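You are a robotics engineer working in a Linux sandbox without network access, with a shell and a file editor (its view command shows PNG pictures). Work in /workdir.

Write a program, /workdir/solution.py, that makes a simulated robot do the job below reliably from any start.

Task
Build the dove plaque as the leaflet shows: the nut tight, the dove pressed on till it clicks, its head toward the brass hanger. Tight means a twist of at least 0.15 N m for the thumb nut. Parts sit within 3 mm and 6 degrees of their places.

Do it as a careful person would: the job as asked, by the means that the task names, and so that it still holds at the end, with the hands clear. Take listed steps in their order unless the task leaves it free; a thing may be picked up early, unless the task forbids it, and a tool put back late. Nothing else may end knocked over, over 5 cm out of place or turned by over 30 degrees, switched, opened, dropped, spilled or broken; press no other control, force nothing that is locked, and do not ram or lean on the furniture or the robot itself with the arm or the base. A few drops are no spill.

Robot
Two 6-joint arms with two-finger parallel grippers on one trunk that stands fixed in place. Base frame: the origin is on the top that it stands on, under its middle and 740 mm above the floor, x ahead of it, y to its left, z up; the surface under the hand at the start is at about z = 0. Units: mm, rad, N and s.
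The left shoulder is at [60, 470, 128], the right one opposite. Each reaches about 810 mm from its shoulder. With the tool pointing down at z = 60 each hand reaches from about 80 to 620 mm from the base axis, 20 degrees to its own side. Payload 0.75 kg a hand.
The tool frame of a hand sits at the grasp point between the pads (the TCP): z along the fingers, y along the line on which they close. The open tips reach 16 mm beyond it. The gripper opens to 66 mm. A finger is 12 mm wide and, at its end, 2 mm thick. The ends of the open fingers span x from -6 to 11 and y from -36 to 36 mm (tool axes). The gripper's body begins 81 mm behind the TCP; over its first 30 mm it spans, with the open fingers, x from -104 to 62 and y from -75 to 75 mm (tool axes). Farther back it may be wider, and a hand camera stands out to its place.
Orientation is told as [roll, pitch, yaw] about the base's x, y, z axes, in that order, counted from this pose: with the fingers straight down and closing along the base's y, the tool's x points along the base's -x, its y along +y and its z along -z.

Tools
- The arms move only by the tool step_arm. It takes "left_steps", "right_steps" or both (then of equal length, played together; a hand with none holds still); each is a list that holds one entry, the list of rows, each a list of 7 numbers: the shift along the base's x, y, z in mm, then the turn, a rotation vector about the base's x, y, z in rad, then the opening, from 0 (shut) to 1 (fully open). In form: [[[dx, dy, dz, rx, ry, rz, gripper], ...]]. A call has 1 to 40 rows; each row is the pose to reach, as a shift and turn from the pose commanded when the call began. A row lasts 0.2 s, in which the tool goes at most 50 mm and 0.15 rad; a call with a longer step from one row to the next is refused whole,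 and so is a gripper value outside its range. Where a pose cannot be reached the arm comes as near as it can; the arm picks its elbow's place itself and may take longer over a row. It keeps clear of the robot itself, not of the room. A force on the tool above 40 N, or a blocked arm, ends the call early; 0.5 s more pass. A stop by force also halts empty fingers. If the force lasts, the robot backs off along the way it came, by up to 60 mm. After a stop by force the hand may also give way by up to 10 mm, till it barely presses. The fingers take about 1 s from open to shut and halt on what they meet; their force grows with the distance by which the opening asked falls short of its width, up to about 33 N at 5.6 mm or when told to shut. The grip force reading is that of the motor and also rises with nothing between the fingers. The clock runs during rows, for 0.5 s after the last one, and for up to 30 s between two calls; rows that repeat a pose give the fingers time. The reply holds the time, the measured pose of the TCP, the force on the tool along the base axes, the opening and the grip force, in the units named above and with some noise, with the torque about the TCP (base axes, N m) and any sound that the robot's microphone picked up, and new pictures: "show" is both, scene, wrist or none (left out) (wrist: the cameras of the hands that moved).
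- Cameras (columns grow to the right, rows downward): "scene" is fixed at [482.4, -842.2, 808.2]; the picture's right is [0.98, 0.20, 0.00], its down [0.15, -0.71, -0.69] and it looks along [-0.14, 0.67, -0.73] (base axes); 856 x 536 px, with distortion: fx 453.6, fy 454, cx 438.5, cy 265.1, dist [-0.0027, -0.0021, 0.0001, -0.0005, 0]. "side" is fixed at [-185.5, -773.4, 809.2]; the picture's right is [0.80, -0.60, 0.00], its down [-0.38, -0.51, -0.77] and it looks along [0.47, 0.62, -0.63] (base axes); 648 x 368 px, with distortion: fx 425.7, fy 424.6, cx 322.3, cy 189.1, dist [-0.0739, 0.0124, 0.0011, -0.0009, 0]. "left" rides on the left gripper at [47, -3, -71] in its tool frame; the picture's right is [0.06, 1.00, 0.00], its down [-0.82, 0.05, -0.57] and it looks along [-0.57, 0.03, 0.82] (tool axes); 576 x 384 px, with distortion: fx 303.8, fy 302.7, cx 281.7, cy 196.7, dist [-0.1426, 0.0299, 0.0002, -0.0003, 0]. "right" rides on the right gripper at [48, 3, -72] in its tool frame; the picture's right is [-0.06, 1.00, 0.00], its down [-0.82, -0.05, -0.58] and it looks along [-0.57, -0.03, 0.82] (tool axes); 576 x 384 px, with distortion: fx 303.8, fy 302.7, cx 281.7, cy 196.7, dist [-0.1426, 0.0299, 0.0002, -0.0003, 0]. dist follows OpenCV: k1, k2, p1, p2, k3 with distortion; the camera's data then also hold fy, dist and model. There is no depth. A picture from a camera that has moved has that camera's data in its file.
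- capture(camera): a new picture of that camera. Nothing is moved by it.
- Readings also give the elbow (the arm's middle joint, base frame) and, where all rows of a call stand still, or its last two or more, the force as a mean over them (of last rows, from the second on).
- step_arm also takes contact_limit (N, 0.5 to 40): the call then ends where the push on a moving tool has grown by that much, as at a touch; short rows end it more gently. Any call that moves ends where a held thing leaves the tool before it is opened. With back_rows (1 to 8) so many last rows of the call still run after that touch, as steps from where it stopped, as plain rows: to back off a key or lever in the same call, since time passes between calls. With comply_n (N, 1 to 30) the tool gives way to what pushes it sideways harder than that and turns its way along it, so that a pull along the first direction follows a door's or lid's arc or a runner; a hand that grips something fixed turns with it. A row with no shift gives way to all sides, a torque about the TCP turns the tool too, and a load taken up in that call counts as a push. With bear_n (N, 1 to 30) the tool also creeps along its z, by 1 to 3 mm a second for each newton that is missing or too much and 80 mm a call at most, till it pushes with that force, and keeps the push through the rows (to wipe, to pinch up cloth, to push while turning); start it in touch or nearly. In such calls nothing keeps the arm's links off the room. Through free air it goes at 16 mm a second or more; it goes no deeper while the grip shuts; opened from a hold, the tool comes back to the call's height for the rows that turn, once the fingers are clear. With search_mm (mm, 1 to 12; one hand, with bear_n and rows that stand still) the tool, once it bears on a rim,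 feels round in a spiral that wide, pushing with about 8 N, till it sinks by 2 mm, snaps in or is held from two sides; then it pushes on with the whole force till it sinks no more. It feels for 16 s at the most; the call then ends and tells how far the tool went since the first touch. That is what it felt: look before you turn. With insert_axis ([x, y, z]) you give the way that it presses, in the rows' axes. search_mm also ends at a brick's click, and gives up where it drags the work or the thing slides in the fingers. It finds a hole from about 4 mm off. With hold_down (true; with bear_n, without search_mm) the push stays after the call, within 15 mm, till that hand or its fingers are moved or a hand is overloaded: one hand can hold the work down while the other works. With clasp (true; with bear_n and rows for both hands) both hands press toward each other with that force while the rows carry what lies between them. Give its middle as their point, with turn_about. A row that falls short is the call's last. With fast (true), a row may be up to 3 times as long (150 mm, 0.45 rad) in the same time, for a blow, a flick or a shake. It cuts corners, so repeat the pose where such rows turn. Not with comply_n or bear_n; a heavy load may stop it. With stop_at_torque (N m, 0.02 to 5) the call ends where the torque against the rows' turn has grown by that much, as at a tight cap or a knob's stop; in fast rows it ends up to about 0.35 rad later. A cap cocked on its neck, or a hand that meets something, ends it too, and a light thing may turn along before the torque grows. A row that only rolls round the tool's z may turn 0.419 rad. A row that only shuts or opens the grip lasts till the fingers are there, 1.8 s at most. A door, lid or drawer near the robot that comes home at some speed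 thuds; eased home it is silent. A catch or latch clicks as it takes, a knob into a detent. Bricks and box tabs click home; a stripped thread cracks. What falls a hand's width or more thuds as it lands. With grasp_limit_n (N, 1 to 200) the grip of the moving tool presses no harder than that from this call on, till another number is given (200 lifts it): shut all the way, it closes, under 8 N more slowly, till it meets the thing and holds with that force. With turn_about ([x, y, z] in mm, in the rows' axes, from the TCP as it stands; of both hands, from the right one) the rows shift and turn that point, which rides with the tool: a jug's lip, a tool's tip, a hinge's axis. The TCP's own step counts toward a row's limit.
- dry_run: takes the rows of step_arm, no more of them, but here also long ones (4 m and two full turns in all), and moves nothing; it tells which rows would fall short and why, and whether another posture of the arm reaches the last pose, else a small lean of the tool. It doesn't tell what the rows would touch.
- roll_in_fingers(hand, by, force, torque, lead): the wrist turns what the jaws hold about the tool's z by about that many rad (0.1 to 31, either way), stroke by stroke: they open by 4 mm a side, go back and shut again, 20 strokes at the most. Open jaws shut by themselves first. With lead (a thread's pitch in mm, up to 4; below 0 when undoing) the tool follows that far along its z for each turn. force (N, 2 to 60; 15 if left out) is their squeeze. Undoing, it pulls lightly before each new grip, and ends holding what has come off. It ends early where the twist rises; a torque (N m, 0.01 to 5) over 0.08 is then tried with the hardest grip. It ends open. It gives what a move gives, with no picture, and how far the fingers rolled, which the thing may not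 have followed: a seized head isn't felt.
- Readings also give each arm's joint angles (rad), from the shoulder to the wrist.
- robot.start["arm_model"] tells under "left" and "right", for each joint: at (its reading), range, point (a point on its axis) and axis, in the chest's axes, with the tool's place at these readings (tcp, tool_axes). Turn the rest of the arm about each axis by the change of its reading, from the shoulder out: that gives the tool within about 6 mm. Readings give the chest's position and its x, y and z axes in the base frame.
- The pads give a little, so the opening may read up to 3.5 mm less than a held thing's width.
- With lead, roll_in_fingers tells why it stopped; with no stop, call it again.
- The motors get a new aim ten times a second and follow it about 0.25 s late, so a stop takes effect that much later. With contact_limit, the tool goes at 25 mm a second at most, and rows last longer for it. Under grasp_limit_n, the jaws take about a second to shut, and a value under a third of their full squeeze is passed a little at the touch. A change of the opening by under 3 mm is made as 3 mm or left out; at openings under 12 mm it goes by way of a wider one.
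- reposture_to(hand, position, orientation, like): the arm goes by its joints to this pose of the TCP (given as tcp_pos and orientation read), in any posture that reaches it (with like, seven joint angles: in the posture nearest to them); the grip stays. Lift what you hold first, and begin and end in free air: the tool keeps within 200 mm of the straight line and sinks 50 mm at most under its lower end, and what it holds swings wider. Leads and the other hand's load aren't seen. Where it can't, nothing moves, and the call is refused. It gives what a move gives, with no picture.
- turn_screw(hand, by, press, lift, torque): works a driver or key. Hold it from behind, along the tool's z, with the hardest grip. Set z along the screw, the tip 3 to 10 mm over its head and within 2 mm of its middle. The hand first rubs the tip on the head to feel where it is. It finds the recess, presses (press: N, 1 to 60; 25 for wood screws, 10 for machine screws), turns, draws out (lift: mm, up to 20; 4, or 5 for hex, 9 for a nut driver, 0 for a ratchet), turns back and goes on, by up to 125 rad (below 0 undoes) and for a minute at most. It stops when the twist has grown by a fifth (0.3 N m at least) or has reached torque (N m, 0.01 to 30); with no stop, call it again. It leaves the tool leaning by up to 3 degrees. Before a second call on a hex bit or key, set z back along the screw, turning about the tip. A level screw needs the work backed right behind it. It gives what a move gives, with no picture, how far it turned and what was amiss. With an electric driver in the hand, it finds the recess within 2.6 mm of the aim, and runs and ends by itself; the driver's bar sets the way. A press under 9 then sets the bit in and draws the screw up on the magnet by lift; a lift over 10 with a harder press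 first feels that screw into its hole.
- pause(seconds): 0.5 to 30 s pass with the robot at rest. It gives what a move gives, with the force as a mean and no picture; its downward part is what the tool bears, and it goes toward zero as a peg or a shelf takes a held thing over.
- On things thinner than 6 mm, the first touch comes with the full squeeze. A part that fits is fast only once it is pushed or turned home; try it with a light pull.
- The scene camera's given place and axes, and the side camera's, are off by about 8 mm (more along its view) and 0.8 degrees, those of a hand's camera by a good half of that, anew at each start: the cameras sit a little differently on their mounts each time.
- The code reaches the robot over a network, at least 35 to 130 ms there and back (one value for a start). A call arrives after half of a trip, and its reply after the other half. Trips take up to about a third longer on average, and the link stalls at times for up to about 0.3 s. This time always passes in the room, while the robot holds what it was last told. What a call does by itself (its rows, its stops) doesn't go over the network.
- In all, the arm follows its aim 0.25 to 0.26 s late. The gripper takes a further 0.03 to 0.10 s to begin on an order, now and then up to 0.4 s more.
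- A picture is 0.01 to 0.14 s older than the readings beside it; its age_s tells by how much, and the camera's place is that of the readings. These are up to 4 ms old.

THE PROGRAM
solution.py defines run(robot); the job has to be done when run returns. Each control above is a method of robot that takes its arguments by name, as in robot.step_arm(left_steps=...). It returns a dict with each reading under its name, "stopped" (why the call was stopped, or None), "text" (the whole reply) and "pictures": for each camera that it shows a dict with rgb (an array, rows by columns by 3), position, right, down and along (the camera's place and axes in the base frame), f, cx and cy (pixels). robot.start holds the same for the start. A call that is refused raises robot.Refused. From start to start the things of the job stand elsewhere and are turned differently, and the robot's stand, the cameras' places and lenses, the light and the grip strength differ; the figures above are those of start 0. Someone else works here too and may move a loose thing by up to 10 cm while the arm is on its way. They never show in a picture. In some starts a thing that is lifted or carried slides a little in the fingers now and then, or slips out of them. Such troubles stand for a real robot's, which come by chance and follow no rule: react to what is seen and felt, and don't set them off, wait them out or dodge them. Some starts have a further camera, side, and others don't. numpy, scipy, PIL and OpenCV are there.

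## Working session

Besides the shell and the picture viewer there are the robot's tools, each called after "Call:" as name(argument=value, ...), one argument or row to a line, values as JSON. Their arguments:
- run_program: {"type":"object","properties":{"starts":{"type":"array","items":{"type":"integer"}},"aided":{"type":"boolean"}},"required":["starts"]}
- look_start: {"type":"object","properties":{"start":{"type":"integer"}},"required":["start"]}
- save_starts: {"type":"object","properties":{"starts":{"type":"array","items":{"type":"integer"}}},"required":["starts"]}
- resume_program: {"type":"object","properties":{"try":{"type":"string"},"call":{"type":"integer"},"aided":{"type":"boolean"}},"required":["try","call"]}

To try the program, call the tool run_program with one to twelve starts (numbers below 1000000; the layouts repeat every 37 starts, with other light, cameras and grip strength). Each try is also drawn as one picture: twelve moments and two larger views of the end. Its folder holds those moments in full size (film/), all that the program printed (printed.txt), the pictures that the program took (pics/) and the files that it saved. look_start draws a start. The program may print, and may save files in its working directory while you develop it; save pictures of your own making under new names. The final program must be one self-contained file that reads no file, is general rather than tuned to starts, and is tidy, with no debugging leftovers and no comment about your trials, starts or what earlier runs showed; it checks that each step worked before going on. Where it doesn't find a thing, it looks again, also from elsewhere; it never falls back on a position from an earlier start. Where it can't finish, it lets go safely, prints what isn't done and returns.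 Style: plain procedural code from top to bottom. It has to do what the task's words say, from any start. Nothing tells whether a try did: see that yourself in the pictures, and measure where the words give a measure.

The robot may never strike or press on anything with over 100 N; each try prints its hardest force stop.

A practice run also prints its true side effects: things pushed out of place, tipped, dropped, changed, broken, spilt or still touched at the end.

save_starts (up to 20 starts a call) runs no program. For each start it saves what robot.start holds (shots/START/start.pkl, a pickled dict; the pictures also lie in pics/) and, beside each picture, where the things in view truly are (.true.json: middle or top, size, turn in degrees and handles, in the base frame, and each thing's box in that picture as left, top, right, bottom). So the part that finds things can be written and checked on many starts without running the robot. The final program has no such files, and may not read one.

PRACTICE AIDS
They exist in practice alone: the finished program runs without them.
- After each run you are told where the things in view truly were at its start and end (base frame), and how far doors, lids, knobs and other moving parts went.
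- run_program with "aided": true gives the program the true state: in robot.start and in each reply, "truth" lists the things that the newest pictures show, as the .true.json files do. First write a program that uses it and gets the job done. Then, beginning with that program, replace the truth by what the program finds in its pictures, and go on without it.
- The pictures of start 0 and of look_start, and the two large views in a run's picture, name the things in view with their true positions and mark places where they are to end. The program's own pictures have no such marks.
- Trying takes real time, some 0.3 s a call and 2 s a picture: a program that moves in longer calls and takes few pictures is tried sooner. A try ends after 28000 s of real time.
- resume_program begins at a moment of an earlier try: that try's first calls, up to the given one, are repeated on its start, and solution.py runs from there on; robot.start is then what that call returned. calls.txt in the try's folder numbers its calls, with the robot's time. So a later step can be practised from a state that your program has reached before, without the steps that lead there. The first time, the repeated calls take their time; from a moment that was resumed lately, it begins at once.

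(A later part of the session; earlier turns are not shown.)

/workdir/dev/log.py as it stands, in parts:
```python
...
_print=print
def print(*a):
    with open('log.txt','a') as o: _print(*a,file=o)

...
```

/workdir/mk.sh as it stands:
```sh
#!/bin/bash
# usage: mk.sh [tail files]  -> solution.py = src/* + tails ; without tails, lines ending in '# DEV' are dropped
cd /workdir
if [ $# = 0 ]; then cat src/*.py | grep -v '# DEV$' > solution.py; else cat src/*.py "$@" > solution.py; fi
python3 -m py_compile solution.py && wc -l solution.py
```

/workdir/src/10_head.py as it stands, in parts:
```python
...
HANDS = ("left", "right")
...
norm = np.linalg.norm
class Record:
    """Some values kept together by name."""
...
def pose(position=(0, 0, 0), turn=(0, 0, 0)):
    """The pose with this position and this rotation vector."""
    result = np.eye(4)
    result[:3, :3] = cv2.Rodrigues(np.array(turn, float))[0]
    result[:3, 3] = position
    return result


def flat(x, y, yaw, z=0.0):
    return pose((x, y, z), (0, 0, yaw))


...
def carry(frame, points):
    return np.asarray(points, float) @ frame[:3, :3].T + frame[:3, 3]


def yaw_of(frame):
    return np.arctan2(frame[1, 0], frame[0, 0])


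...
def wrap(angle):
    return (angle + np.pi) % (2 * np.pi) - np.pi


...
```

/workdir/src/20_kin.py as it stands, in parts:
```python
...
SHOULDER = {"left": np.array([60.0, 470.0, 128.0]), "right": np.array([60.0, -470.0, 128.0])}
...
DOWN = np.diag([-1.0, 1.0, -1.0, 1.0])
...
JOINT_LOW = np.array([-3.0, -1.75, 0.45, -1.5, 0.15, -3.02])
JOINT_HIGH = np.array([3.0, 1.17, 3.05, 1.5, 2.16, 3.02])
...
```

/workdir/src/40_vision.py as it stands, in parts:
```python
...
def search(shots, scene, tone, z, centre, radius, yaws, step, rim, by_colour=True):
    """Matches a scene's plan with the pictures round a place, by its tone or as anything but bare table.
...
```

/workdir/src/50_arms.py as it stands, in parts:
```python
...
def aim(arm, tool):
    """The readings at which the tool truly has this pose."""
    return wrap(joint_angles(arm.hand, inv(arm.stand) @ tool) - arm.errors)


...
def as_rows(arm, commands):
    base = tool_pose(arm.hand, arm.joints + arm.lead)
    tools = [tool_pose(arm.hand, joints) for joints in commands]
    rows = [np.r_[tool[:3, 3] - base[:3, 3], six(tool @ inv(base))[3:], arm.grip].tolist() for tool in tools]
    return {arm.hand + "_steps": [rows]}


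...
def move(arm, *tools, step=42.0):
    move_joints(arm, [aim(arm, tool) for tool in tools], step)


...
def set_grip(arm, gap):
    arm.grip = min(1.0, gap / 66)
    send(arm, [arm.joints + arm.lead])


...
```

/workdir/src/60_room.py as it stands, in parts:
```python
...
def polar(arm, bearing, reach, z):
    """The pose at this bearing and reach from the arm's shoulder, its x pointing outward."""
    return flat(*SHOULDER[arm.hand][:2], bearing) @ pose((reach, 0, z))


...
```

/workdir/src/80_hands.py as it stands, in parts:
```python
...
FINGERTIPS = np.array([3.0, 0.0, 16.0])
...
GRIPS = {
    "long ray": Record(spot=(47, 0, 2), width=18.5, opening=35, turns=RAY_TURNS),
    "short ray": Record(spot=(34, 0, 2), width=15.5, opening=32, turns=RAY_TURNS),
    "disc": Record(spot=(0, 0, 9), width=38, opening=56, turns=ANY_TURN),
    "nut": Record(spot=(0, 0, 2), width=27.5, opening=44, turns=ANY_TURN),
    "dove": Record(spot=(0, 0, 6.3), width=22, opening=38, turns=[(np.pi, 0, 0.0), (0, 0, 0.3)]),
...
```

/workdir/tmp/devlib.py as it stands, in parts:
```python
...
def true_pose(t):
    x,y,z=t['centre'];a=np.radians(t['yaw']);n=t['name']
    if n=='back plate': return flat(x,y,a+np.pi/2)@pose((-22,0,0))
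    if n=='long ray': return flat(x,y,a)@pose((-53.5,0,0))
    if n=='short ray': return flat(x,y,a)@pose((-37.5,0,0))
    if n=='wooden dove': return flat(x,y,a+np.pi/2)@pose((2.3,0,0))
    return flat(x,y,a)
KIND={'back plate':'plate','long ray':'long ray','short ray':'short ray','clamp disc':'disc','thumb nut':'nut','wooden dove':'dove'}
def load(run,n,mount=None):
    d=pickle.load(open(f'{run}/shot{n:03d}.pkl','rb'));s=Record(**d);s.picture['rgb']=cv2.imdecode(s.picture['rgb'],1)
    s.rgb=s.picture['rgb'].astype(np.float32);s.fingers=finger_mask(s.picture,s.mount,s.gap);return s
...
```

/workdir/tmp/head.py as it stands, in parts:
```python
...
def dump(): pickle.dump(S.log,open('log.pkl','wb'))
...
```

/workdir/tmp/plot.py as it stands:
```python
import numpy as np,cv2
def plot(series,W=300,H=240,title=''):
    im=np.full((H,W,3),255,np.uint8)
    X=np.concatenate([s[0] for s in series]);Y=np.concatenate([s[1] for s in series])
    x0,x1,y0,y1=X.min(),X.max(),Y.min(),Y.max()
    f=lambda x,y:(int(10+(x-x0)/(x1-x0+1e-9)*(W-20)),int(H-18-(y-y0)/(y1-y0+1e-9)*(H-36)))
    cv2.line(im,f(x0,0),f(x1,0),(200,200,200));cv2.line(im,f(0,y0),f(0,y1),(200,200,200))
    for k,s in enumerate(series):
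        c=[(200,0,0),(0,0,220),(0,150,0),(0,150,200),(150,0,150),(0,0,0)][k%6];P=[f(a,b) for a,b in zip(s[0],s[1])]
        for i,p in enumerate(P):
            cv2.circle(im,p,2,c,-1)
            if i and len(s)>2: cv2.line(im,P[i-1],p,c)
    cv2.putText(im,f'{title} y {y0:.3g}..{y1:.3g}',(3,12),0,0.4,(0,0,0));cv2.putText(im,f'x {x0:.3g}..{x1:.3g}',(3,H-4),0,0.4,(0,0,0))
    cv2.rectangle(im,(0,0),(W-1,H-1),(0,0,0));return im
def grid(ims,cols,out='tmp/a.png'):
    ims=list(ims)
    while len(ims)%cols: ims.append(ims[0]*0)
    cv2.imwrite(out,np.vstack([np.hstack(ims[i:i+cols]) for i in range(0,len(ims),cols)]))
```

```bash
cd /workdir && cat src/90_centre* src/95_run* dev/log.py; cat dev/t_dropcfg.py dev/t_drop.py
```

```text
# ---------------------------------------------------------------- the disc, the nut and the dove

DISC_SEAT = PLATE_TOP + RAY_HEIGHT
NUT_SEAT = DISC_SEAT + DISC_HEIGHT
THREAD_TOP, DOVE_SEAT = 44.8, 52.8
STROKE = 10 * np.pi / 6
TIGHT, WRIST_FRICTION = 0.15, 0.05
JOINT_STIFFNESS = 280e3


def take_upright(arms, table, kind, suits=lambda arm, grasp: True):
    """Takes the one thing of its kind with an upright hand, after laying it nearer if only a leaning hand reaches it."""
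    things = [thing for thing in table.loose if thing.kind == kind]
    if not things:
        raise Lost(f"the {kind} is missing")
    for _ in range(3):
        arm = take(arms, table, things[0], lambda arm, grasp: tilt_of(grasp) > 0.1 or suits(arm, grasp))
        if tilt_of(arm.hold) < 0.1:
            return arm, things[0]
        put_aside(arm, table)
    raise Mishap(f"the {kind} cannot be taken upright")


def facing(arm, table):
    """The yaw on the plate of a round held thing at which the wrist is not rolled."""
    return heading(arm, table.plate[:3, 3]) - yaw_of(table.plate) + yaw_of(DOWN @ arm.hold)


def over_bolt(arm, table, entry, aside):
    """Lines the held thing up over the bolt, after a look past it from so far aside; gives the plate's pose."""
    for _ in range(3):
        planned = table.plate
        view = max((planned @ entry @ inv(arm.hold) @ pose((0, side * aside, 0)) for side in (1, -1)),
                   key=lambda tool: (can_take(arm, table, tool), tool[0, 3] - 3 * reach_of(arm, tool)))
        travel(arm, table, view, above=16)
        hover(arm, view, 12)
        plate = see_both(arm, table)
        if not can_take(arm, table, plate @ entry @ inv(arm.hold)) or tilt_of(arm.hold) > 0.15:
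            break
        if apart(plate, planned) < 12:
            line_up(arm, plate @ entry, (0.4, 0.4))
            return plate
    raise Mishap(f"the {arm.held.kind} cannot be put on as it is held")


def onto_bolt(arm, entry, depth):
    """Lowers the held thing so far over the bolt's end, feeling round for its hole where it lands beside that."""
    if lower(arm, held_from(arm, entry)[2] + depth, 1) > 1.5:
        print("  poked", held_from(arm, entry) * K6)  # DEV
        turn_wrist(arm, [(size * np.sin(k), size * np.cos(k), 0) for k, size in enumerate(np.linspace(0.004, 0.013, 30))]
                   + [(0, 0, 0)])
    print("  onto", held_from(arm, entry) * K6)  # DEV
    if held_from(arm, entry)[2] > 2 - depth:
        raise Mishap(f"the {arm.held.kind} did not go onto the bolt")


def see_on_bolt(shot, table, kind, seat):
    """Measures how a thing sits on the bolt; gives its pose on the plate, or None if it is not there."""
    below = Record(plate=table.plate, fitted=[thing for thing in table.fitted if thing.kind != kind])
    plate = watch_plate(shot, below, [(MODELS[kind], table.plate @ seat)])
    table.plate = below.plate
    fit = fit_part([shot], plate_scene(below, plate), kind, plate @ seat,
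                   leash([0.5, 0.5, 5, 0.01, 0.01, 0.1]), (10, 6, 3, 1.5))
    print("  ON BOLT", kind, shot.n, "share %.2f" % fit.share, six(inv(plate) @ fit.frame) * K6, truth_of(kind))  # DEV
    return inv(plate) @ fit.frame if fit.share > 0.55 and apart(fit.frame, plate) < 2.5 else None


def slip_on(arms, table, kind, height, aside):
    """Slips the disc or the nut down the bolt till it rests at that height."""
    arm, thing = take_upright(arms, table, kind)
    seat = flat(0, 0, facing(arm, table), height)
    plate = over_bolt(arm, table, levelled(seat, BOLT_TOP), aside)
    onto_bolt(arm, plate @ levelled(seat, BOLT_TOP), 5)
    move_joints(arm, line(arm, arm.joints, (0, 0, 3 - held_from(arm, plate @ seat)[2])), step=5)
    lower(arm, held_from(arm, plate @ seat)[2] - 0.5, 1)
    let_go(arm)
    seen = see_on_bolt(look_down(arm), table, kind, seat)
    if seen is None:
        raise Lost(f"the {kind} is not on the bolt")
    note_fitted(table, thing, seen)


def roll(arm, angle, pace=0.4, **options):
    """Turns the wrist alone by so much in each row; tells whether the torque ended that."""
    command = arm.joints + arm.lead
    path = [command + (0, 0, 0, 0, 0, part) for part in np.linspace(0, angle, int(abs(angle) / pace) + 2)[1:]]
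    take_readings(arm, arm.robot.step_arm(**as_rows(arm, path), **options))
    arm.lead = path[-1] - arm.joints
    if arm.reply["stopped"]:
        note_stop(arm)
    return bool(arm.reply["stopped"])


def ease(arm):
    """Takes the command back to where the joints are, so that the hand neither presses nor springs when it opens."""
    arm.ways = np.zeros(6)
    send(arm, [arm.joints + trail(arm, arm.joints, arm.ways)])


def press(arm, force):
    """Adds about so much to the downward push, by winding up the shoulder and the elbow, each for its lever."""
    elbow_lever = FOREARM * np.sin(arm.joints[1] + arm.joints[2])
    sink(arm, force * reach_of(arm, arm.tool) ** 2 / JOINT_STIFFNESS, force * elbow_lever / JOINT_STIFFNESS)


def twist(arm):
    """The mean of some readings of the torque with which the wrist turns clockwise."""
    axis = tool_pose(arm.hand, arm.joints)[:3, 2]
    return -np.mean([arm.robot.pause(seconds=0.5)[arm.hand + "_moment"] @ axis for _ in range(5)])


def grip_nut(arm, table, nut):
    """Measures how high the nut sits and shuts the fingers on it, the wrist rolled back and in line with the bolt."""
    def grasp(plate):
        turn = heading(arm, plate[:3, 3]) - yaw_of(plate) + STROKE / 2
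        return plate @ flat(0, 0, turn, max(NUT_SEAT + 5.5, nut.seat[2, 3] + 4)) @ DOWN @ pose((-0.8, 0, -FINGERTIPS[2]))

    arm.grip = GRIPS["nut"].opening / 66
    travel(arm, table, grasp(table.plate), above=45)
    shot = look(arm)
    for thing in (nut, table.fitted[-2]):
        seen = see_on_bolt(shot, table, thing.kind, thing.seat)
        if seen is None:
            raise Mishap(f"the {thing.kind} was not made out on the bolt")
        thing.seat = pose((0, 0, seen[2, 3])) if thing is nut else seen
    reach_down(arm, grasp(watch_plate(shot, table)))
    set_grip(arm, 0)
    if abs(arm.gap - GRIPS["nut"].width + 0.5) > 3:
        raise Mishap("the fingers did not shut on the nut")


def holds_twist(arm):
    """Turns on in small steps as long as the nut resists; tells whether it then takes well over the twist asked."""
    for step in range(14):
        roll(arm, 0.035)
        torque = twist(arm) - WRIST_FRICTION
        print("  twist %.3f" % torque, arm.reply[arm.hand + "_contact_force"][2])  # DEV
        if torque > 1.4 * TIGHT:
            return True
        if step > 1 and torque < 0.6 * TIGHT:
            break
    return False


def tighten_nut(arms, table):
    """Screws the nut down stroke by stroke, pressing on it so that the plate does not turn along."""
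    nut = table.fitted[-1]
    arm = busy_arm(arms, table)
    for _ in range(14):
        grip_nut(arm, table, nut)
        press(arm, 9)
        table.tight = nut.seat[2, 3] < NUT_SEAT + 2.2 and holds_twist(arm) and carry(arm.tool, FINGERTIPS)[2] > NUT_SEAT + 1
        if not table.tight:
            roll(arm, STROKE / 2 - arm.joints[5], 0.2, stop_at_torque=TIGHT)
        print("  tips %.1f" % carry(arm.tool, FINGERTIPS)[2], arm.reply[arm.hand + "_contact_force"][2])  # DEV
        ease(arm)
        let_go(arm)
        if table.tight:
            return
    raise Mishap("the nut does not get tight")


def find_hanger(arm, table):
    """Looks behind which white slot the hanger is, and counts the plate's yaw from there."""
    shares = np.zeros(6)
    for roll_angle in (0, 1.57, -1.57, 2.9):
        shot = view_plate(arm, table, roll_angle, 0)
        for k in range(6):
            fit = fit_part([shot], plate_scene(table), "hanger", flat(0, 0, 2 * k * SLOT_ANGLE),
                           leash([1, 1, 0.1, 0.001, 0.001, 0.01]), (3, 1.5))
            shares[k] = max(shares[k], fit.share * (fit.count > 30))
        print("  hanger", shot.n, shares)  # DEV
        if shares.max() > max(0.6, np.sort(shares)[-2] + 0.25):
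            turn = flat(0, 0, 2 * shares.argmax() * SLOT_ANGLE)
            table.plate = table.plate @ turn
            for thing in table.fitted:
                thing.seat = inv(turn) @ thing.seat
            return
    raise Mishap("the hanger was not made out")


def has_clicked(arm):
    return "snap" in arm.heard or "click" in arm.heard


def press_home(arm, table):
    """Presses the held dove on, harder and harder, till it clicks; where no click is heard, a light pull tells if it is fast."""
    try:
        for _ in range(10):
            if not has_clicked(arm) and arm.reply[arm.hand + "_contact_force"][2] < 30:
                press(arm, 4)
                print("  press", arm.reply[arm.hand + "_contact_force"], "%.1f" % held_from(arm, table.plate)[2], arm.heard)  # DEV
    except Mishap:
        print("The press on the dove reached the arm's limit.")
    ease(arm)
    if not has_clicked(arm):
        sink(arm, -10)
        if held_from(arm, see_both(arm, table))[2] > DOVE_SEAT + 2.5:
            raise Mishap("the dove did not click")
        lower(arm, held_from(arm, table.plate)[2] - DOVE_SEAT, 1)


def fit_dove(arms, table):
    """Presses the dove onto the bolt's end with its head toward the hanger."""
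    find_hanger(busy_arm(arms, table), table)
    entry = pose((0, 0, BOLT_TOP))
    arm, dove = take_upright(arms, table, "dove", lambda arm, grasp: can_take(arm, table, table.plate @ entry @ grasp, 0.05))
    plate = over_bolt(arm, table, entry, 0)
    arm.heard = ""
    onto_bolt(arm, plate @ entry, 5)
    if abs(held_from(arm, see_both(arm, table))[5]) > 0.05:
        turn_wrist(arm, [(0, 0, held_from(arm, table.plate)[5])])
    press_home(arm, table)
    note_fitted(table, dove, pose((0, 0, DOVE_SEAT)))
    let_go(arm)
    seen = see_on_bolt(look_down(arm), table, "dove", dove.seat)
    if seen is None or abs(yaw_of(seen)) > 0.09 or abs(seen[2, 3] - DOVE_SEAT) > 3:
        raise Unfinished("the dove has clicked, but it was not seen to sit straight")


# ---------------------------------------------------------------- the job

STEPS_WITHOUT_GAIN = 30
MISHAPS_WITHOUT_GAIN = 10


def undone(table):
    """What is left of the job, in words."""
    left = [f"{still_to_fit(table, kind)} x {kind} to be put on" for kind in KINDS if still_to_fit(table, kind)]
    return left + ([] if table.tight else ["the nut to be tightened"])


def free_hands(arms, table):
    """Lays down what the hands hold and lifts them clear."""
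    for arm in arms:
        if is_holding(arm) and arm.held.kind == "plate":
            lay_down(arm, levelled(arm.tool @ arm.hold))
        elif is_holding(arm):
            put_aside(arm, table)
        elif arm.held is not None or arm.grip == 0:
            if arm.held is not None:
                table.known, table.last_seen = False, pose((arm.tool[:3, 3] + arm.held.frame[:3, 3]) / 2)
            ease(arm)
            let_go(arm)


def next_step(arms, table):
    """Does the next thing in the leaflet's order. Each set of rays is looked over before the work goes on."""
    free_hands(arms, table)
    if not table.known:
        survey(arms, table)
    elif still_to_fit(table, "long ray"):
        fit_ray(arms, table, "long ray")
    elif len(table.fitted) in (6, 12) and not table.inspected:
        inspect_rays(arms, table)
    elif still_to_fit(table, "short ray"):
        fit_ray(arms, table, "short ray")
    elif still_to_fit(table, "disc"):
        slip_on(arms, table, "disc", DISC_SEAT, 70)
    elif still_to_fit(table, "nut"):
        slip_on(arms, table, "nut", THREAD_TOP, 0)
    elif not table.tight:
        tighten_nut(arms, table)
    else:
        fit_dove(arms, table)


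def build(robot, arms, table):
    """Goes on step by step, trying again after a mishap, for as long as the plaque grows."""
    most = steps = mishaps = 0
    while undone(table):
        checkpoint(arms, table)  # DEV
        try:
            next_step(arms, table)
        except (Mishap, robot.Refused) as mishap:
            print("MISHAP", mishap, "call", robot.calls)  # DEV
            mishaps += 1
            table.known = table.known and not isinstance(mishap, Lost)
            if mishaps > MISHAPS_WITHOUT_GAIN:
                raise Unfinished(mishap) from mishap
        steps += 1
        if len(table.fitted) + table.tight > most:
            most, steps, mishaps = len(table.fitted) + table.tight, 0, 0
        elif steps > STEPS_WITHOUT_GAIN:
            raise Unfinished("the work does not get any further")


def withdraw(robot, arms, table):
    """Lets go of everything and takes both hands clear."""
    for _ in range(3):
        try:
            free_hands(arms, table)
            for arm in arms:
                park(arm, table)
            return
        except (Mishap, robot.Refused) as mishap:
            print("While taking the hands clear:", mishap)


def run(robot):
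    robot = Spy(robot)  # DEV
    arms = [new_arm(robot, hand) for hand in HANDS]
    arms[0].other, arms[1].other = arms[1], arms[0]
    table = Record(plate=np.eye(4), bench=np.eye(4), loose=[], fitted=[], outline=None, leaflet=None, last_seen=None,
                   surveys=0, known=False, calibrated=False, inspected=False, tight=False)
    finish(robot, arms, table)  # DEV
def finish(robot, arms, table):  # DEV
    try:
        build(robot, arms, table)
        print("The plaque is built.")
    except Unfinished as reason:
        print(f"Stopped, because {reason}. Not done:", "; ".join(undone(table)) or "the dove's place is not confirmed")
    withdraw(robot, arms, table)

import pickle, os, time
np.set_printoptions(precision=2,suppress=True,linewidth=200)
DEV=Record(n=0,truth={},robot=None)
class Spy:
    def __init__(s,robot):
        s.r=robot;s.start=robot.start;s.Refused=robot.Refused;s.note(robot.start);s.calls=0
        with open('calls.pkl','wb') as o: pickle.dump(('start',{},{k:v for k,v in s.start.items() if k not in('pictures','truth')}),o)
    def note(s,reply):
        if 'truth' in reply and reply.get('pictures'): DEV.truth=reply['truth']
    def __getattr__(s,name):
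        def f(**kw):
            r=getattr(s.r,name)(**kw);s.calls+=1;s.note(r)
            with open('calls.pkl','ab') as o: pickle.dump((name,kw,{k:v for k,v in r.items() if k not in('pictures','truth')}),o)
            if r.get('stopped'): print('  [call',s.calls,name,'STOPPED:',r['stopped'],']')
            return r
        return f
_make_shot=make_shot
def make_shot(arm,picture):
    s=_make_shot(arm,picture);s.n=DEV.n;DEV.n+=1
    d=dict(vars(s));d.pop('rgb');d.pop('fingers');d.pop('arm');d['hand']=arm.hand;d['hold']=getattr(arm,'hold',None);d['held']=arm.held and arm.held.kind;t=getattr(DEV,'table',None);d['plate']=t and t.plate;d['fitted']=t and [(x.kind,x.seat) for x in t.fitted];p=dict(picture);p['rgb']=cv2.imencode('.png',p['rgb'])[1];d['picture']=p
    d['mount']=arm.mount;d['truth']=DEV.truth;d['tag']=getattr(DEV,'tag',None);d['call']=getattr(arm.robot,'calls',0)
    pickle.dump(d,open(f'shot{s.n:03d}.pkl','wb'))
    return s
def true_pose(t):
    x,y,z=t['centre'];a=np.radians(t['yaw']);n=t['name']
    if n=='back plate': return flat(x,y,a+np.pi/2)@pose((-22,0,0))
    if n=='long ray': return flat(x,y,a)@pose((-53.5,0,0))
    if n=='short ray': return flat(x,y,a)@pose((-37.5,0,0))
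    if n=='wooden dove': return flat(x,y,a+np.pi/2)@pose((2.3,0,0))
    return flat(x,y,a)
KIND={'back plate':'plate','long ray':'long ray','short ray':'short ray','clamp disc':'disc','thumb nut':'nut','wooden dove':'dove'}

_print=print
def print(*a):
    with open('log.txt','a') as o: _print(*a,file=o)

K6=np.array([1,1,1,1e3,1e3,1e3])
import sys,io,glob,types
class _P(pickle.Pickler):
    def persistent_id(s,o): return 'robot' if isinstance(o,Spy) else 'Record' if o is Record else None
def checkpoint(arms,table):
    DEV.table=table;c=arms[0].robot.calls
    with open(f'ck{c:04d}.pkl','wb') as f: _P(f).dump((arms,table,DEV.n))
    print('CK',c,len(table.fitted),'t',max(a.reply['clock'] for a in arms))
_run=run
def run(robot):
    if robot.start.get('clock',1)==0: return _run(robot)
    robot=Spy(robot)
    class U(pickle.Unpickler):
        def persistent_load(s,p): return robot if p=='robot' else Record
    arms,table,DEV.n=U(io.BytesIO(RESUME[1])).load();robot.calls=RESUME[0];DEV.table=table
    finish(robot,arms,table)
_finish=finish
def finish(robot,arms,table):
    try: _finish(robot,arms,table)
    except Exception:
        import traceback;print('CRASH',traceback.format_exc()[-1500:])
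def truth_near(frame,x=40):
    T=DEV.truth
    if not T: return ''
    p=carry(frame,(x,0,0));t=min(T,key=lambda t:norm(np.array(t['centre'])-p));o=f"TRUE {t['name'][:5]} z {t['centre'][2]} tilt {t.get('tilt')}"
    for b in T:
        if b['name']=='back plate': o+=' r %.1f'%norm(np.array(t['centre'][:2])-true_pose(b)[:2,3])
    return o
_send=send
def send(arm,commands,**o):
    a=(arm.joints.copy(),arm.lead.copy());_send(arm,commands,**o)
    with open('sends.pkl','ab') as f: pickle.dump((sys._getframe(1).f_code.co_name,sys._getframe(2).f_code.co_name,arm.hand,arm.robot.calls,*a,arm.joints.copy(),arm.lead.copy(),arm.ways.copy()),f)
def truth_of(kind):
    T=DEV.truth
    if not T: return ''
    o='';P=[b for b in T if b['name']=='back plate']
    for t in T:
        if KIND.get(t['name'])==kind and P:
            P=true_pose(P[0]);o=f"TRUE z {t['foot_top_z']} tilt {t['tilt']} plateyaw {np.degrees(yaw_of(P)):.0f} rel {six(inv(P)@true_pose(t))[[0,1,5]]*(1,1,57.3)}"
    return o
DROP_KINDS=RAYS;DROP_MAX=5;DROP_P=45

_rng=np.random.default_rng(5);_travel=travel;DEV.drops=0
def travel(arm,table,tool,above=0.0):
    if arm.held is not None and arm.held.kind in DROP_KINDS and arm.tool[2,3]<45 and apart(arm.tool,table.plate)>150 and DEV.drops<DROP_MAX and (int(abs(arm.tool[0,3])*1000)%100)<DROP_P:
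        DEV.drops+=1;u=(int(abs(arm.tool[1,3])*1000)%100)/100
        others=[t for t in table.loose if t is not arm.held and reach_of(arm,t.frame)<560]
        if u<0.45 or not others: goal=carry(table.plate@flat(0,0,u*200),(40+150*u,0,0))
        else: t=min(others,key=lambda t:apart(t.frame,arm.tool));goal=carry(t.frame,middle_of(t.kind)+(0,40*(u-.7),0))
        there=pose((goal[0],goal[1],105),(0,0,heading(arm,goal)+4*((u*17)%1-.5)))@DOWN
        if can_take(arm,table,there,0.05):
            _travel(arm,table,there);set_grip(arm,40);set_grip(arm,0);arm.held.frame=levelled(there);print('DROP',goal)
            raise Mishap('test drop')
    _travel(arm,table,tool,above)
```

```bash
cd /workdir && cat tmp/n2.py; ls dev; cat dev/t_dry*.py | head -40; cat tmp/ed.py tmp/su.sh; cat tmp/devlib.py 2>/dev/null || cat devlib.py
```

```text
exec(open('/workdir/tmp/devlib.py').read())
import re,collections
D=pickle.load(open(glob.glob('runs/031*/dry.pkl')[0],'rb'))
why=[(re.search(r'row \d+: ([^;(]*)',t) or [0,'ok'])[1] for T,q,t in D];print(collections.Counter(why))
Q=np.array([q for T,q,t in D]);why=np.array(why)
for w in set(why): print(w,Q[why==w].min(0),Q[why==w].max(0))
def gap(T):
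    c=carry(T,HAND_BALLS[:,:3]);return (np.hypot(norm(c[:,:2]-SHOULDER['right'][:2],axis=1),np.maximum(c[:,2]-128,0))-HAND_BALLS[:,3]).min()
G=np.array([gap(T) for T,q,t in D]);body=np.array(['body' in w for w in why]);ok=why=='ok'
for a in range(-10,130,10): m=(G>a)&(G<=a+10);print(a,(m&ok).sum(),(m&body).sum(),end=' | ')
print()
A=Record(hand='right');r=np.array([reach_of(A,T@pose(FINGERTIPS)) for T,q,t in D]);lean=np.array([(reach_of(A,T@pose((0,0,-100)))-reach_of(A,T))/100 for T,q,t in D])
for a in range(85,175,15): print(a,*['%2d/%2d'%((m&ok).sum(),m.sum()) for b in np.arange(-.2,.7,.15) for m in [(r>a)&(r<=a+15)&(lean>b)&(lean<=b+.15)]])
exp1.py
exp2.py
exp3.py
exp4.py
exp5.py
exp6.py
exp7.py
exp8.py
exp9.py
log.py
resume.py
t_cfg.py
t_drop.py
t_dropcfg.py
t_dry.py
t_rel.py
t_rel2.py

def finish(robot,arms,table):
    arm=arms[1];rng=np.random.default_rng(0);out=[]
    move(arm,polar(arm,.4,260,150)@DOWN)
    while len(out)<900:
        T=polar(arm,rng.uniform(0,1.2),rng.uniform(85,175),3)@pose(turn=(rng.normal()*.2,rng.uniform(-.2,.8),0))@flat(0,0,rng.uniform(-3,3))@DOWN@pose(-FINGERTIPS)
        q=aim(arm,T)
        if (q<JOINT_LOW-.1).any() or (q>JOINT_HIGH+.1).any() or abs(q[5])>3: continue
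        out.append((T,q,robot.dry_run(**as_rows(arm,[(arm.joints+q)/2-(0,.1,.1,0,0,0),q]))['text']))
    pickle.dump(out,open('dry.pkl','wb'))
import re,glob
def sub(name,new):
    """replace the top-level def `name` (wherever it is) by new text"""
    for f in sorted(glob.glob('/workdir/src/*.py')):
        s=open(f).read();m=re.search(r'^def '+name+r'\(.*?(?=^\S|\Z)',s,re.S|re.M)
        if m:
            tail=re.search(r'\n*\Z',m.group(0)).group(0)
            open(f,'w').write(s[:m.start()]+(new.strip('\n')+tail if new else '')+s[m.end():]);return
    raise Exception('no '+name)
def rep(a,b,n=1):
    fs=[f for f in sorted(glob.glob('/workdir/src/*.py')) if a in open(f).read()]
    c=sum(open(f).read().count(a) for f in fs)
    assert c==n or (n==0 and c),(a,c)
    for f in fs: s=open(f).read();open(f,'w').write(s.replace(a,b))
#!/bin/bash
# su.sh RUN : mishaps per start
for d in runs/$1_start*; do echo "== ${d#runs/}: $(grep -E '^(MISHAP|Stopped|CRASH|The plaque|While)' $d/log.txt | sed -E 's/MISHAP (the |a )?//; s/stopped in row [0-9]+ \((left|right) hand\): //; s/\(the readings.*one//; s/; the commanded.*one//; s/ call /@/; s/ does not lie flat in its slot/ notflat/; s/ lies otherwise than was thought/ otherwise/; s/(left|right) arm was stopped: the//; s/ on the tool passed its limit at//; s/Not done.*//; s/ ray//' | tr '\n' ';')"; done
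import glob,pickle,time,sys
exec(''.join(open(f).read() for f in sorted(glob.glob('/workdir/src/*.py'))))
sys.path.insert(0,'/workdir/tmp')
from plot import plot,grid
np.set_printoptions(precision=2,suppress=True,linewidth=200)
_l=pickle.load(open('/workdir/shots/0/start.pkl','rb'));NOM={h:inv(tool_pose(h,read_joints(_l,h)))@camera_axes(_l['pictures'][h]) for h in HANDS}
def mkshot(pic,reply,h,mount=None):
    q=read_joints(reply,h);mount=NOM[h] if mount is None else mount
    s=Record(picture=pic,rgb=pic['rgb'].astype(np.float32),hand=h,joints=q,gap=reply[h+'_finger_gap'],maps=None)
    s.camera=tool_pose(h,q)@mount;s.fingers=finger_mask(pic,mount,s.gap);return s
def draw(shot,scene,idx,sc=1.0,crop=None,txt=''):
    im=cv2.resize(shot.picture['rgb'][...,::-1],None,fx=sc,fy=sc,interpolation=cv2.INTER_CUBIC).copy()
    c=cv2.findContours(shot.fingers.astype(np.uint8),cv2.RETR_LIST,cv2.CHAIN_APPROX_NONE)[0]
    cv2.polylines(im,[(x*sc).astype(np.int32) for x in c],False,(255,0,255))
    for i in idx:
        E=visible_edges(shot,scene,[i])
        if not len(E.points): continue
        uv,n=edge_pixels(shot,scene[i][1],E.points,E.ways);g,_,st=find_edges(E,scene[i][1],1.5);o=norm(g-uv,axis=1)
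        for p,a,b in zip(uv,o,st): cv2.circle(im,tuple(np.round((p+.5)*sc-.5).astype(int).tolist()),1 if sc>1.2 else 0,(0,255,0) if abs(a)<.9 and b>4.8 else (0,0,255),-1)
    if crop: im=im[int(crop[1]*sc):int(crop[3]*sc),int(crop[0]*sc):int(crop[2]*sc)].copy()
    cv2.putText(im,txt,(4,im.shape[0]-6),0,0.45,(0,255,255));return im
def true_pose(t):
    x,y,z=t['centre'];a=np.radians(t['yaw']);n=t['name']
    if n=='back plate': return flat(x,y,a+np.pi/2)@pose((-22,0,0))
    if n=='long ray': return flat(x,y,a)@pose((-53.5,0,0))
    if n=='short ray': return flat(x,y,a)@pose((-37.5,0,0))
    if n=='wooden dove': return flat(x,y,a+np.pi/2)@pose((2.3,0,0))
    return flat(x,y,a)
KIND={'back plate':'plate','long ray':'long ray','short ray':'short ray','clamp disc':'disc','thumb nut':'nut','wooden dove':'dove'}
def load(run,n,mount=None):
    d=pickle.load(open(f'{run}/shot{n:03d}.pkl','rb'));s=Record(**d);s.picture['rgb']=cv2.imdecode(s.picture['rgb'],1)
    s.rgb=s.picture['rgb'].astype(np.float32);s.fingers=finger_mask(s.picture,s.mount,s.gap);return s
def nshots(run): return len(glob.glob(run+'/shot*.pkl'))
from scipy.spatial import cKDTree
def allpts(model): return np.vstack([np.insert(p.points,2,z,axis=1) for p in model for z in (p.top,p.bottom)])
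def bundle(make,x,shots,frames,sp,spread=[30]*3+[.1]*3,iters=3,reach=1.5,names=None):
    x=np.array(x,float);x0=x.copy();sp=np.broadcast_to(sp,x.shape);pri=list(frames)
    for it in range(iters):
        m=make(x);A=allpts(m);tree=cKDTree(A);dA=[]
        for j in range(len(x)):
            d=np.zeros(len(x));d[j]=1e-6;B=allpts(make(x+d))
            if len(B)!=len(A): d=-d;B=allpts(make(x+d))
            dA.append((B-A)/d[j])
        H=np.diag(1/sp**2);g=(x-x0)/sp**2;rs=[];sh=[]
        for i,s in enumerate(shots):
            f=fit_thing(s,[(m,pri[i])],[0],leash(spread),(4,3,reach));frames[i]=F=f.frame;sh.append(f.share)
            P,W,C=visible_edges(s,[(m,F)],[0])
            if len(P)<20: continue
            uv,n=edge_pixels(s.picture,F,P,W);o,st=find_edges(yellowness(s) if m[0].tone==GOLD else s.rgb,uv,n,C,reach);idx=tree.query(P)[1]
            w=ramp(st,3,9)/(1+(o/(0.4*reach))**2)**2
            Jx=np.array([((project(s.picture,carry(F,P+1e-3*d[idx]))-uv)*n).sum(1)*1e3 for d in dA]).T
            Jf=np.array([((project(s.picture,carry(F@from_six(d),P))-uv)*n).sum(1)*1e5 for d in np.eye(6)*1e-5]).T
            S=np.diag(1/np.array(spread,float)**2);Hff=Jf.T@(Jf*w[:,None])+S;Hxf=Jx.T@(Jf*w[:,None]);gf=-Jf.T@(w*o)+S@six(inv(pri[i])@F)
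            H+=Jx.T@(Jx*w[:,None])-Hxf@np.linalg.solve(Hff,Hxf.T);g+=-Jx.T@(w*o)-Hxf@np.linalg.solve(Hff,gf);rs.append(np.sqrt((w*o*o).sum()/w.sum()))
        x-=np.linalg.solve(H,g)
    print('rms %.2f share %.2f'%(np.mean(rs),np.mean(sh)))
    if names: print(' '.join(f'{n}={v:.2f}({s:.2f})' for n,v,s in zip(names,x,np.sqrt(np.diag(inv(H))))))
    return x
def calls(run):
    out=[]
    with open(run+'/calls.pkl','rb') as f:
        while True:
            try: out.append(pickle.load(f))
            except EOFError: return out
def track(run,h):
    C=calls(run);T=tool_pose(h,read_joints(C[0][2],h));out=[(0,joint_angles(h,T),read_joints(C[0][2],h),C[0][2],0)]
    for i,(n,kw,r) in enumerate(C):
        if h+'_steps' not in kw or n!='step_arm': continue
        row=kw[h+'_steps'][0][-1];T=T.copy();T[:3,3]+=row[:3];T[:3,:3]=pose(turn=row[3:6])[:3,:3]@T[:3,:3]
        if r['stopped']: T=tool_pose(h,read_joints(r,h))
        out.append((i,joint_angles(h,T),read_joints(r,h),r,len(kw[h+'_steps'][0])))
    return out
def cload(run,n):
    s=load(run,n);S,E,M=pickle.load(open(run+'/cal.pkl','rb'))[s.hand];s.cam0=s.camera;s.camera=S@tool_pose(s.hand,s.joints+E)@M;return s
K6=np.array([1,1,1,1e3,1e3,1e3])
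def sends(run):
    out=[]
    with open(run+'/sends.pkl','rb') as f:
        while True:
            try: x=pickle.load(f);out.append(Record(**dict(zip('fn fn2 hand call q0 l0 q1 l1 ways'.split(),x))))
            except EOFError: return out
```

```bash
cd /workdir && python3 tmp/n2.py; ls shots/3 shots/3/pics; python3 -c "
import json;d=json.load(open('shots/3/pics/000_scene.true.json'));print(type(d));print(d if isinstance(d,dict) and 0 else (d[:3] if isinstance(d,list) else {k:(v[:2] if isinstance(v,list) else v) for k,v in d.items()}))"; cat tmp/n1.py | head -30
```

```text
Counter({"the arm would meet the robot's body": 607, 'ok': 279, 'joint 6 at its end ': 14})
ok [-0.39 -0.4   2.21 -0.31  0.77 -2.96] [1.38 0.36 2.75 0.5  1.47 2.97]
joint 6 at its end  [-0.12 -0.3   2.25 -0.18  0.86 -2.92] [1.4  0.27 2.67 0.25 1.41 2.77]
the arm would meet the robot's body [-0.61 -1.02  2.36 -0.61  0.63 -2.97] [2.26 0.29 3.01 0.61 1.39 3.  ]
-10 0 2 | 0 0 8 | 10 0 24 | 20 0 26 | 30 0 32 | 40 0 59 | 50 0 57 | 60 1 64 | 70 1 99 | 80 3 69 | 90 18 67 | 100 23 51 | 110 34 35 | 120 57 9 | 
85  0/17  0/28  0/31  0/18  0/23  0/23
100  0/16  0/26  0/35  0/21  1/19  4/25
115  0/23  0/20  0/22  0/23  4/26 13/26
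130  0/20  1/23  5/30  6/22 20/31 14/22
145  0/20  4/21  7/26 14/21 19/20 40/41
160  1/20 11/23 18/21 27/28 27/28 27/28
shots/3:
pics
start.pkl

shots/3/pics:
000_left.json
000_left.png
000_left.true.json
000_right.json
000_right.png
000_right.true.json
000_scene.json
000_scene.png
000_scene.true.json
000_side.json
000_side.png
000_side.true.json
<class 'dict'>
{'time_s': 0.0, 'things': [{'name': 'back plate', 'centre': [371.0, -60.0, 31.0], 'size': [190.0, 234.0, 61.0], 'yaw': -76.0, 'tilt': 0, 'foot_top_z': [0.0, 61.0], 'box': [370, 227, 468, 290]}, {'name': 'long ray', 'centre': [346.0, 133.0, 6.0], 'size': [107.0, 27.0, 12.0], 'yaw': 5.0, 'tilt': 0, 'foot_top_z': [0.0, 12.0], 'box': [316, 280, 354, 316]}]}
exec(open('/workdir/tmp/devlib.py').read())
import json
R=[]
for d in glob.glob('shots/*'):
    n=int(d.split('/')[1]);T={}
    for f in glob.glob(d+'/**/*.true.json',recursive=True):
        j=json.load(open(f));j=j if isinstance(j,list) else j.get('things',j)
        for t in j:
            if t['name'] in KIND: T[(t['name'],*t['centre'])]=t
    for t in T.values():
        k=KIND[t['name']];F=true_pose(t);p=carry(F,GRIPS[k].spot)
        h=min(HANDS,key=lambda h:norm(p[:2]-SHOULDER[h][:2]));w=p[:2]-SHOULDER[h][:2]
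        R.append((int(norm(w)),n%37,k,h,int(np.degrees(wrap(yaw_of(F)-np.arctan2(w[1],w[0]))))))
R=sorted(set(R));print(R[:14]);print(R[-6:])
C=calls('runs/027_start3');import re
print(sorted((float(re.search(r'short by (\S+) mm',C[i][2]['text'])[1]),i) for i in range(826,1218))[:10])
print([C[i][2]['text'][150:330] for i in range(826,1218) if 'it does' in C[i][2]['text']][:2])
```

```bash
cd /workdir && cat > tmp/n3.py <<'E'
exec(open('/workdir/tmp/devlib.py').read())
import json,re
D=pickle.load(open(glob.glob('runs/031*/dry.pkl')[0],'rb'))
why=np.array([(re.search(r'row \d+: ([^;(]*)',t) or [0,'ok'])[1] for T,q,t in D]);use=np.array(['joint' not in w for w in why]);ok=(why=='ok')[use];TT=np.array([T for T,q,t in D])[use]
print([t for T,q,t in D if 'body' in t][0])
# fit: body = box or cylinder; hand = few balls
from scipy.optimize import minimize
def gaps(p):
    B=p[4:].reshape(-1,4);B=np.vstack([B,B*(1,-1,1,1)])
    c=np.einsum('nij,kj->nki',TT[:,:3,:3],B[:,:3])+TT[:,None,:3,3]-(*SHOULDER['right'][:2],0)-(p[2],p[3],0)
    r=norm(c[...,:2],axis=2)-p[0];z=c[...,2]-p[1]
    return (np.where((r>0)&(z>0),np.hypot(r,z),np.maximum(r,z))-B[:,3]).min(1)
def loss(p): return np.logaddexp(0,-np.where(ok,1,-1)*gaps(p)/2).sum()
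rng=np.random.default_rng(0)
for k in range(6):
    p=np.r_[80,128,0,0,0,10,0,25,0,40,-100,40,-60,0,-110,40,40,0,-85,30]+rng.normal(size=20)*10
    s=minimize(loss,p,method='BFGS');print(round(s.fun),((gaps(s.x)>0)!=ok).sum(),s.x.round())
E
python3 tmp/n3.py; python3 tmp/n1.py | head -2
```

```text
right hand would fall short: row 2 (row 2: the arm would meet the robot's body; short by 96.0 mm and 0.628 rad; no clear posture reaches the last pose from here)
74 37 [  79.  126.   24.   17.    0.   38.  -32.   31.   -2.   21. -104.   52.  -68.  -16. -129.   25.   19.   -4.  -84.   27.]
50 22 [   6.  323.   23.   16.   23.   54.  -23.   81.   -5.   35.  -40.  108. -183.   30. -272.   28.   20.  -48. -307.  101.]
58 27 [  65.  143.   24.   16.    0.   38.  -24.   42.   27.   57.  -58.   24.   -9.   20.  -61.   59.  131.    0. -150.   19.]
75 35 [ 68. 118.  22.  14.   1.  39.  -6.  29.  -1.  28. -70.  61. -49.   3. -61.  25.  21.   7. -85.  36.]
57 30 [  69.  112.   21.   14.    2.   40.  -10.   31.   -1.   32.  -57.   55.  -42.   -1.  -58.   31.   76.    0. -114.   15.]
64 32 [  59.  199.   24.   16.    1.  -39.  -32.   51.   -2.   30.  -68.   63.  -75.   -5.  -55.    6.   77.  -16. -187.   -0.]
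[(125, 20, 'nut', 'right', 118), (128, 27, 'short ray', 'right', -114), (132, 3, 'short ray', 'right', -117), (133, 25, 'nut', 'right', -125), (134, 12, 'nut', 'right', 23), (135, 21, 'short ray', 'right', 42), (138, 27, 'long ray', 'left', 58), (140, 23, 'short ray', 'right', 125), (144, 10, 'short ray', 'right', 25), (146, 13, 'nut', 'right', 171), (147, 8, 'short ray', 'right', -44), (148, 17, 'short ray', 'right', 75), (149, 9, 'long ray', 'left', 110), (151, 29, 'short ray', 'right', 15)]
[(608, 23, 'long ray', 'left', 44), (615, 5, 'dove', 'left', 18), (617, 28, 'plate', 'right', 129), (631, 21, 'long ray', 'left', -48), (635, 4, 'long ray', 'left', -73), (653, 30, 'short ray', 'left', -42)]
```

```bash
cd /workdir && cat > dev/t_dry.py <<'E'

def finish(robot,arms,table):
    arm=arms[1];out=[]
    move(arm,polar(arm,.4,260,150)@DOWN)
    for gap in (66,32,0):
      set_grip(arm,gap);rng=np.random.default_rng(0);n=0;ok=0
      while n<150:
        T=polar(arm,rng.uniform(0,1.2),rng.uniform(115,165),3)@pose(turn=(rng.normal()*.2,rng.uniform(0,.8),0))@flat(0,0,rng.uniform(-3,3))@DOWN@pose(-FINGERTIPS)
        q=aim(arm,T)
        if (q<JOINT_LOW-.1).any() or (q>JOINT_HIGH+.1).any() or abs(q[5])>3: continue
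        out.append((T,q,robot.dry_run(**as_rows(arm,[(arm.joints+q)/2-(0,.1,.1,0,0,0),q]))['text']));n+=1;ok+='short' not in out[-1][2]
      _print(gap,ok)
    set_grip(arm,32)
    for b in np.arange(-1.2,2.5,.3):
      move(arm,polar(arm,b,260,150)@DOWN);o=[]
      for lean,turn in ((0,0),(0,1.57),(.5,0),(.5,1.57),(.9,0),(.9,3),(1.2,0)):
        lo,hi=40,220
        for _ in range(6):
            r=(lo+hi)/2;T=polar(arm,b,r,3)@pose(turn=(0,lean,0))@flat(0,0,turn)@DOWN@pose(-FINGERTIPS);q=aim(arm,T)
            try: good='short' not in robot.dry_run(**as_rows(arm,[(arm.joints+q)/2-(0,.1,.1,0,0,0),q]))['text']
            except Exception: good=False
            if good: hi=r
            else: lo=r
        o.append(int(hi))
      _print('%.1f'%b,o)
    pickle.dump(out,open('dry.pkl','wb'))
E
./mk.sh dev/log.py dev/t_dry.py; cat > tmp/n4.py <<'E'
exec(open('/workdir/tmp/devlib.py').read())
import json
def layout(n):
    T={}
    for f in glob.glob(f'shots/{n}/**/*.true.json',recursive=True):
        for t in json.load(open(f))['things']:
            if t['name'] in KIND: T[(t['name'],*t['centre'])]=t
    return [Record(kind=KIND[t['name']],frame=true_pose(t)) for t in T.values()]
if __name__=='__main__':
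  for n in range(37):
    for t in layout(n):
        p=carry(t.frame,GRIPS[t.kind].spot);h=min(HANDS,key=lambda h:norm(p[:2]-SHOULDER[h][:2]));w=p[:2]-SHOULDER[h][:2]
        if norm(w)<165: print(n,t.kind,h,int(norm(w)),'bearing %.2f'%np.arctan2(w[1],w[0]),'turn',int(np.degrees(wrap(yaw_of(t.frame)-np.arctan2(w[1],w[0])))))
E
python3 tmp/n4.py
```

```text
2102 solution.py
0 short ray right 162 bearing 0.65 turn -41
3 short ray right 132 bearing 0.41 turn -117
8 short ray right 147 bearing 0.67 turn -44
9 long ray left 149 bearing -1.53 turn 110
10 short ray right 144 bearing 0.95 turn 25
12 nut right 134 bearing -0.62 turn 23
13 nut right 146 bearing 1.45 turn 171
17 short ray right 148 bearing 0.10 turn 75
20 nut right 125 bearing -0.02 turn 118
21 short ray right 135 bearing 0.75 turn 42
23 short ray right 140 bearing 0.83 turn 125
25 nut right 133 bearing 0.74 turn -125
27 long ray left 138 bearing -1.47 turn 58
27 short ray right 128 bearing 1.81 turn -114
29 short ray right 151 bearing 0.22 turn 15
30 short ray right 155 bearing 0.87 turn -142
```

Call:
run_program(
  starts=[3],
  aided=true,
)

```text
start 3: the program ran to its end; ended at 134 s after 1014 calls; force stops 0; side effects: none; picture: runs/032_start3/film.png
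truly, at the start (base frame, mm): back plate middle [371.0, -60.0, 31.0], turned -76.0 degrees; long ray middle [346.0, 133.0, 6.0], turned 5.0 degrees; long ray middle [126.0, 149.0, 6.0], turned -27.0 degrees; long ray middle [431.0, 95.0, 6.0], turned -164.0 degrees; long ray middle [163.0, -53.0, 6.0], turned -107.0 degrees; long ray middle [353.0, 192.0, 6.0], turned 10.0 degrees; long ray middle [300.0, 282.0, 6.0], turned -1.0 degrees; short ray middle [210.0, -216.0, 6.0], turned -58.0 degrees; short ray middle [421.0, -196.0, 6.0], turned 2.0 degrees; short ray middle [354.0, -498.0, 6.0], turned 137.0 degrees; short ray middle [181.0, -421.0, 6.0], turned -94.0 degrees; short ray middle [282.0, -341.0, 6.0], turned -15.0 degrees; short ray middle [379.0, -336.0, 6.0], turned 83.0 degrees; clamp disc middle [661.0, -425.0, 9.0], turned 24.0 degrees; thumb nut middle [448.0, -448.0, 6.0], turned 8.0 degrees; wooden dove middle [103.0, 303.0, 9.0], turned -149.0 degrees
truly, at the end (base frame, mm): back plate middle [371.0, -60.0, 31.0], turned -76.0 degrees; long ray middle [346.0, 133.0, 6.0], turned 5.0 degrees; long ray middle [126.0, 149.0, 6.0], turned -27.0 degrees; long ray middle [431.0, 95.0, 6.0], turned -164.0 degrees; long ray middle [163.0, -53.0, 6.0], turned -107.0 degrees; long ray middle [353.0, 192.0, 6.0], turned 10.0 degrees; long ray middle [300.0, 282.0, 6.0], turned -1.0 degrees; short ray middle [210.0, -216.0, 6.0], turned -58.0 degrees; short ray middle [421.0, -196.0, 6.0], turned 2.0 degrees; short ray middle [354.0, -498.0, 6.0], turned 137.0 degrees; short ray middle [181.0, -421.0, 6.0], turned -94.0 degrees; short ray middle [282.0, -341.0, 6.0], turned -15.0 degrees; short ray middle [379.0, -336.0, 6.0], turned 83.0 degrees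; clamp disc middle [661.0, -425.0, 9.0], turned 24.0 degrees; thumb nut middle [448.0, -448.0, 6.0], turned 8.0 degrees; wooden dove middle [103.0, 303.0, 9.0], turned -149.0 degrees
66 60
32 95
0 119
-1.2 [144, 152, 101, 118, 87, 93, 70]
-0.9 [138, 160, 110, 127, 96, 99, 79]
-0.6 [138, 163, 110, 132, 96, 104, 79]
-0.3 [138, 160, 110, 130, 96, 107, 79]
0.0 [135, 155, 104, 124, 90, 101, 73]
0.3 [138, 158, 110, 130, 96, 99, 76]
0.6 [138, 160, 110, 130, 96, 104, 76]
0.9 [141, 160, 110, 130, 96, 104, 76]
1.2 [144, 152, 104, 121, 90, 101, 70]
1.5 [158, 152, 107, 121, 90, 90, 70]
1.8 [166, 158, 110, 127, 93, 99, 73]
2.1 [166, 166, 110, 130, 93, 101, 73]
2.4 [189, 189, 144, 127, 113, 110, 93]
```

```bash
cd /workdir && cat > dev/t_dry.py <<'E'

def finish(robot,arms,table):
    arm=arms[1];b=.5
    move(arm,polar(arm,b,260,150)@DOWN)
    for real,told,z in ((66,66,3),(66,32,3),(32,66,3),(32,32,3),(32,32,43),(32,32,83),(32,32,123)):
      set_grip(arm,real);arm.grip=told/66;o=[]
      for lean,turn in ((0,0),(0,.8),(0,1.57),(0,2.3),(0,3),(.3,0),(.3,1.57),(.5,0),(.5,.8),(.5,1.57),(.5,2.3),(.5,3)):
        lo,hi=80,208
        for _ in range(6):
            r=(lo+hi)/2;T=polar(arm,b,r,z)@pose(turn=(0,lean,0))@flat(0,0,turn)@DOWN@pose(-FINGERTIPS);q=aim(arm,T)
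            try: good='short' not in robot.dry_run(**as_rows(arm,[(arm.joints+q)/2-(0,.1,.1,0,0,0),q]))['text']
            except Exception: good=False
            if good: hi=r
            else: lo=r
        o.append(int(hi))
      _print(real,told,z,o)
E
./mk.sh dev/log.py dev/t_dry.py
```

```text
2092 solution.py
```

Call:
run_program(
  starts=[3],
  aided=true,
)

```text
start 3: the program ran to its end; ended at 62 s after 512 calls; force stops 0; side effects: none; picture: runs/033_start3/film.png
truly, at the start (base frame, mm): back plate middle [371.0, -60.0, 31.0], turned -76.0 degrees; long ray middle [346.0, 133.0, 6.0], turned 5.0 degrees; long ray middle [126.0, 149.0, 6.0], turned -27.0 degrees; long ray middle [431.0, 95.0, 6.0], turned -164.0 degrees; long ray middle [163.0, -53.0, 6.0], turned -107.0 degrees; long ray middle [353.0, 192.0, 6.0], turned 10.0 degrees; long ray middle [300.0, 282.0, 6.0], turned -1.0 degrees; short ray middle [210.0, -216.0, 6.0], turned -58.0 degrees; short ray middle [421.0, -196.0, 6.0], turned 2.0 degrees; short ray middle [354.0, -498.0, 6.0], turned 137.0 degrees; short ray middle [181.0, -421.0, 6.0], turned -94.0 degrees; short ray middle [282.0, -341.0, 6.0], turned -15.0 degrees; short ray middle [379.0, -336.0, 6.0], turned 83.0 degrees; clamp disc middle [661.0, -425.0, 9.0], turned 24.0 degrees; thumb nut middle [448.0, -448.0, 6.0], turned 8.0 degrees; wooden dove middle [103.0, 303.0, 9.0], turned -149.0 degrees
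truly, at the end (base frame, mm): back plate middle [371.0, -60.0, 31.0], turned -76.0 degrees; long ray middle [346.0, 133.0, 6.0], turned 5.0 degrees; long ray middle [126.0, 149.0, 6.0], turned -27.0 degrees; long ray middle [431.0, 95.0, 6.0], turned -164.0 degrees; long ray middle [163.0, -53.0, 6.0], turned -107.0 degrees; long ray middle [353.0, 192.0, 6.0], turned 10.0 degrees; long ray middle [300.0, 282.0, 6.0], turned -1.0 degrees; short ray middle [210.0, -216.0, 6.0], turned -58.0 degrees; short ray middle [421.0, -196.0, 6.0], turned 2.0 degrees; short ray middle [354.0, -498.0, 6.0], turned 137.0 degrees; short ray middle [181.0, -421.0, 6.0], turned -94.0 degrees; short ray middle [282.0, -341.0, 6.0], turned -15.0 degrees; short ray middle [379.0, -336.0, 6.0], turned 83.0 degrees; clamp disc middle [661.0, -425.0, 9.0], turned 24.0 degrees; thumb nut middle [448.0, -448.0, 6.0], turned 8.0 degrees; wooden dove middle [103.0, 303.0, 9.0], turned -149.0 degrees
66 66 3 [134, 174, 176, 178, 164, 112, 154, 106, 138, 146, 142, 110]
66 32 3 [134, 174, 176, 178, 164, 112, 154, 106, 138, 146, 142, 110]
32 66 3 [140, 166, 160, 168, 164, 120, 140, 112, 128, 130, 132, 116]
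32 32 3 [140, 166, 160, 168, 164, 120, 140, 112, 128, 130, 132, 116]
32 32 43 [130, 152, 152, 154, 138, 122, 138, 122, 132, 132, 132, 120]
32 32 83 [122, 134, 134, 132, 122, 120, 100, 120, 106, 102, 108, 116]
32 32 123 [82, 82, 82, 82, 82, 82, 82, 82, 82, 82, 82, 82]
```

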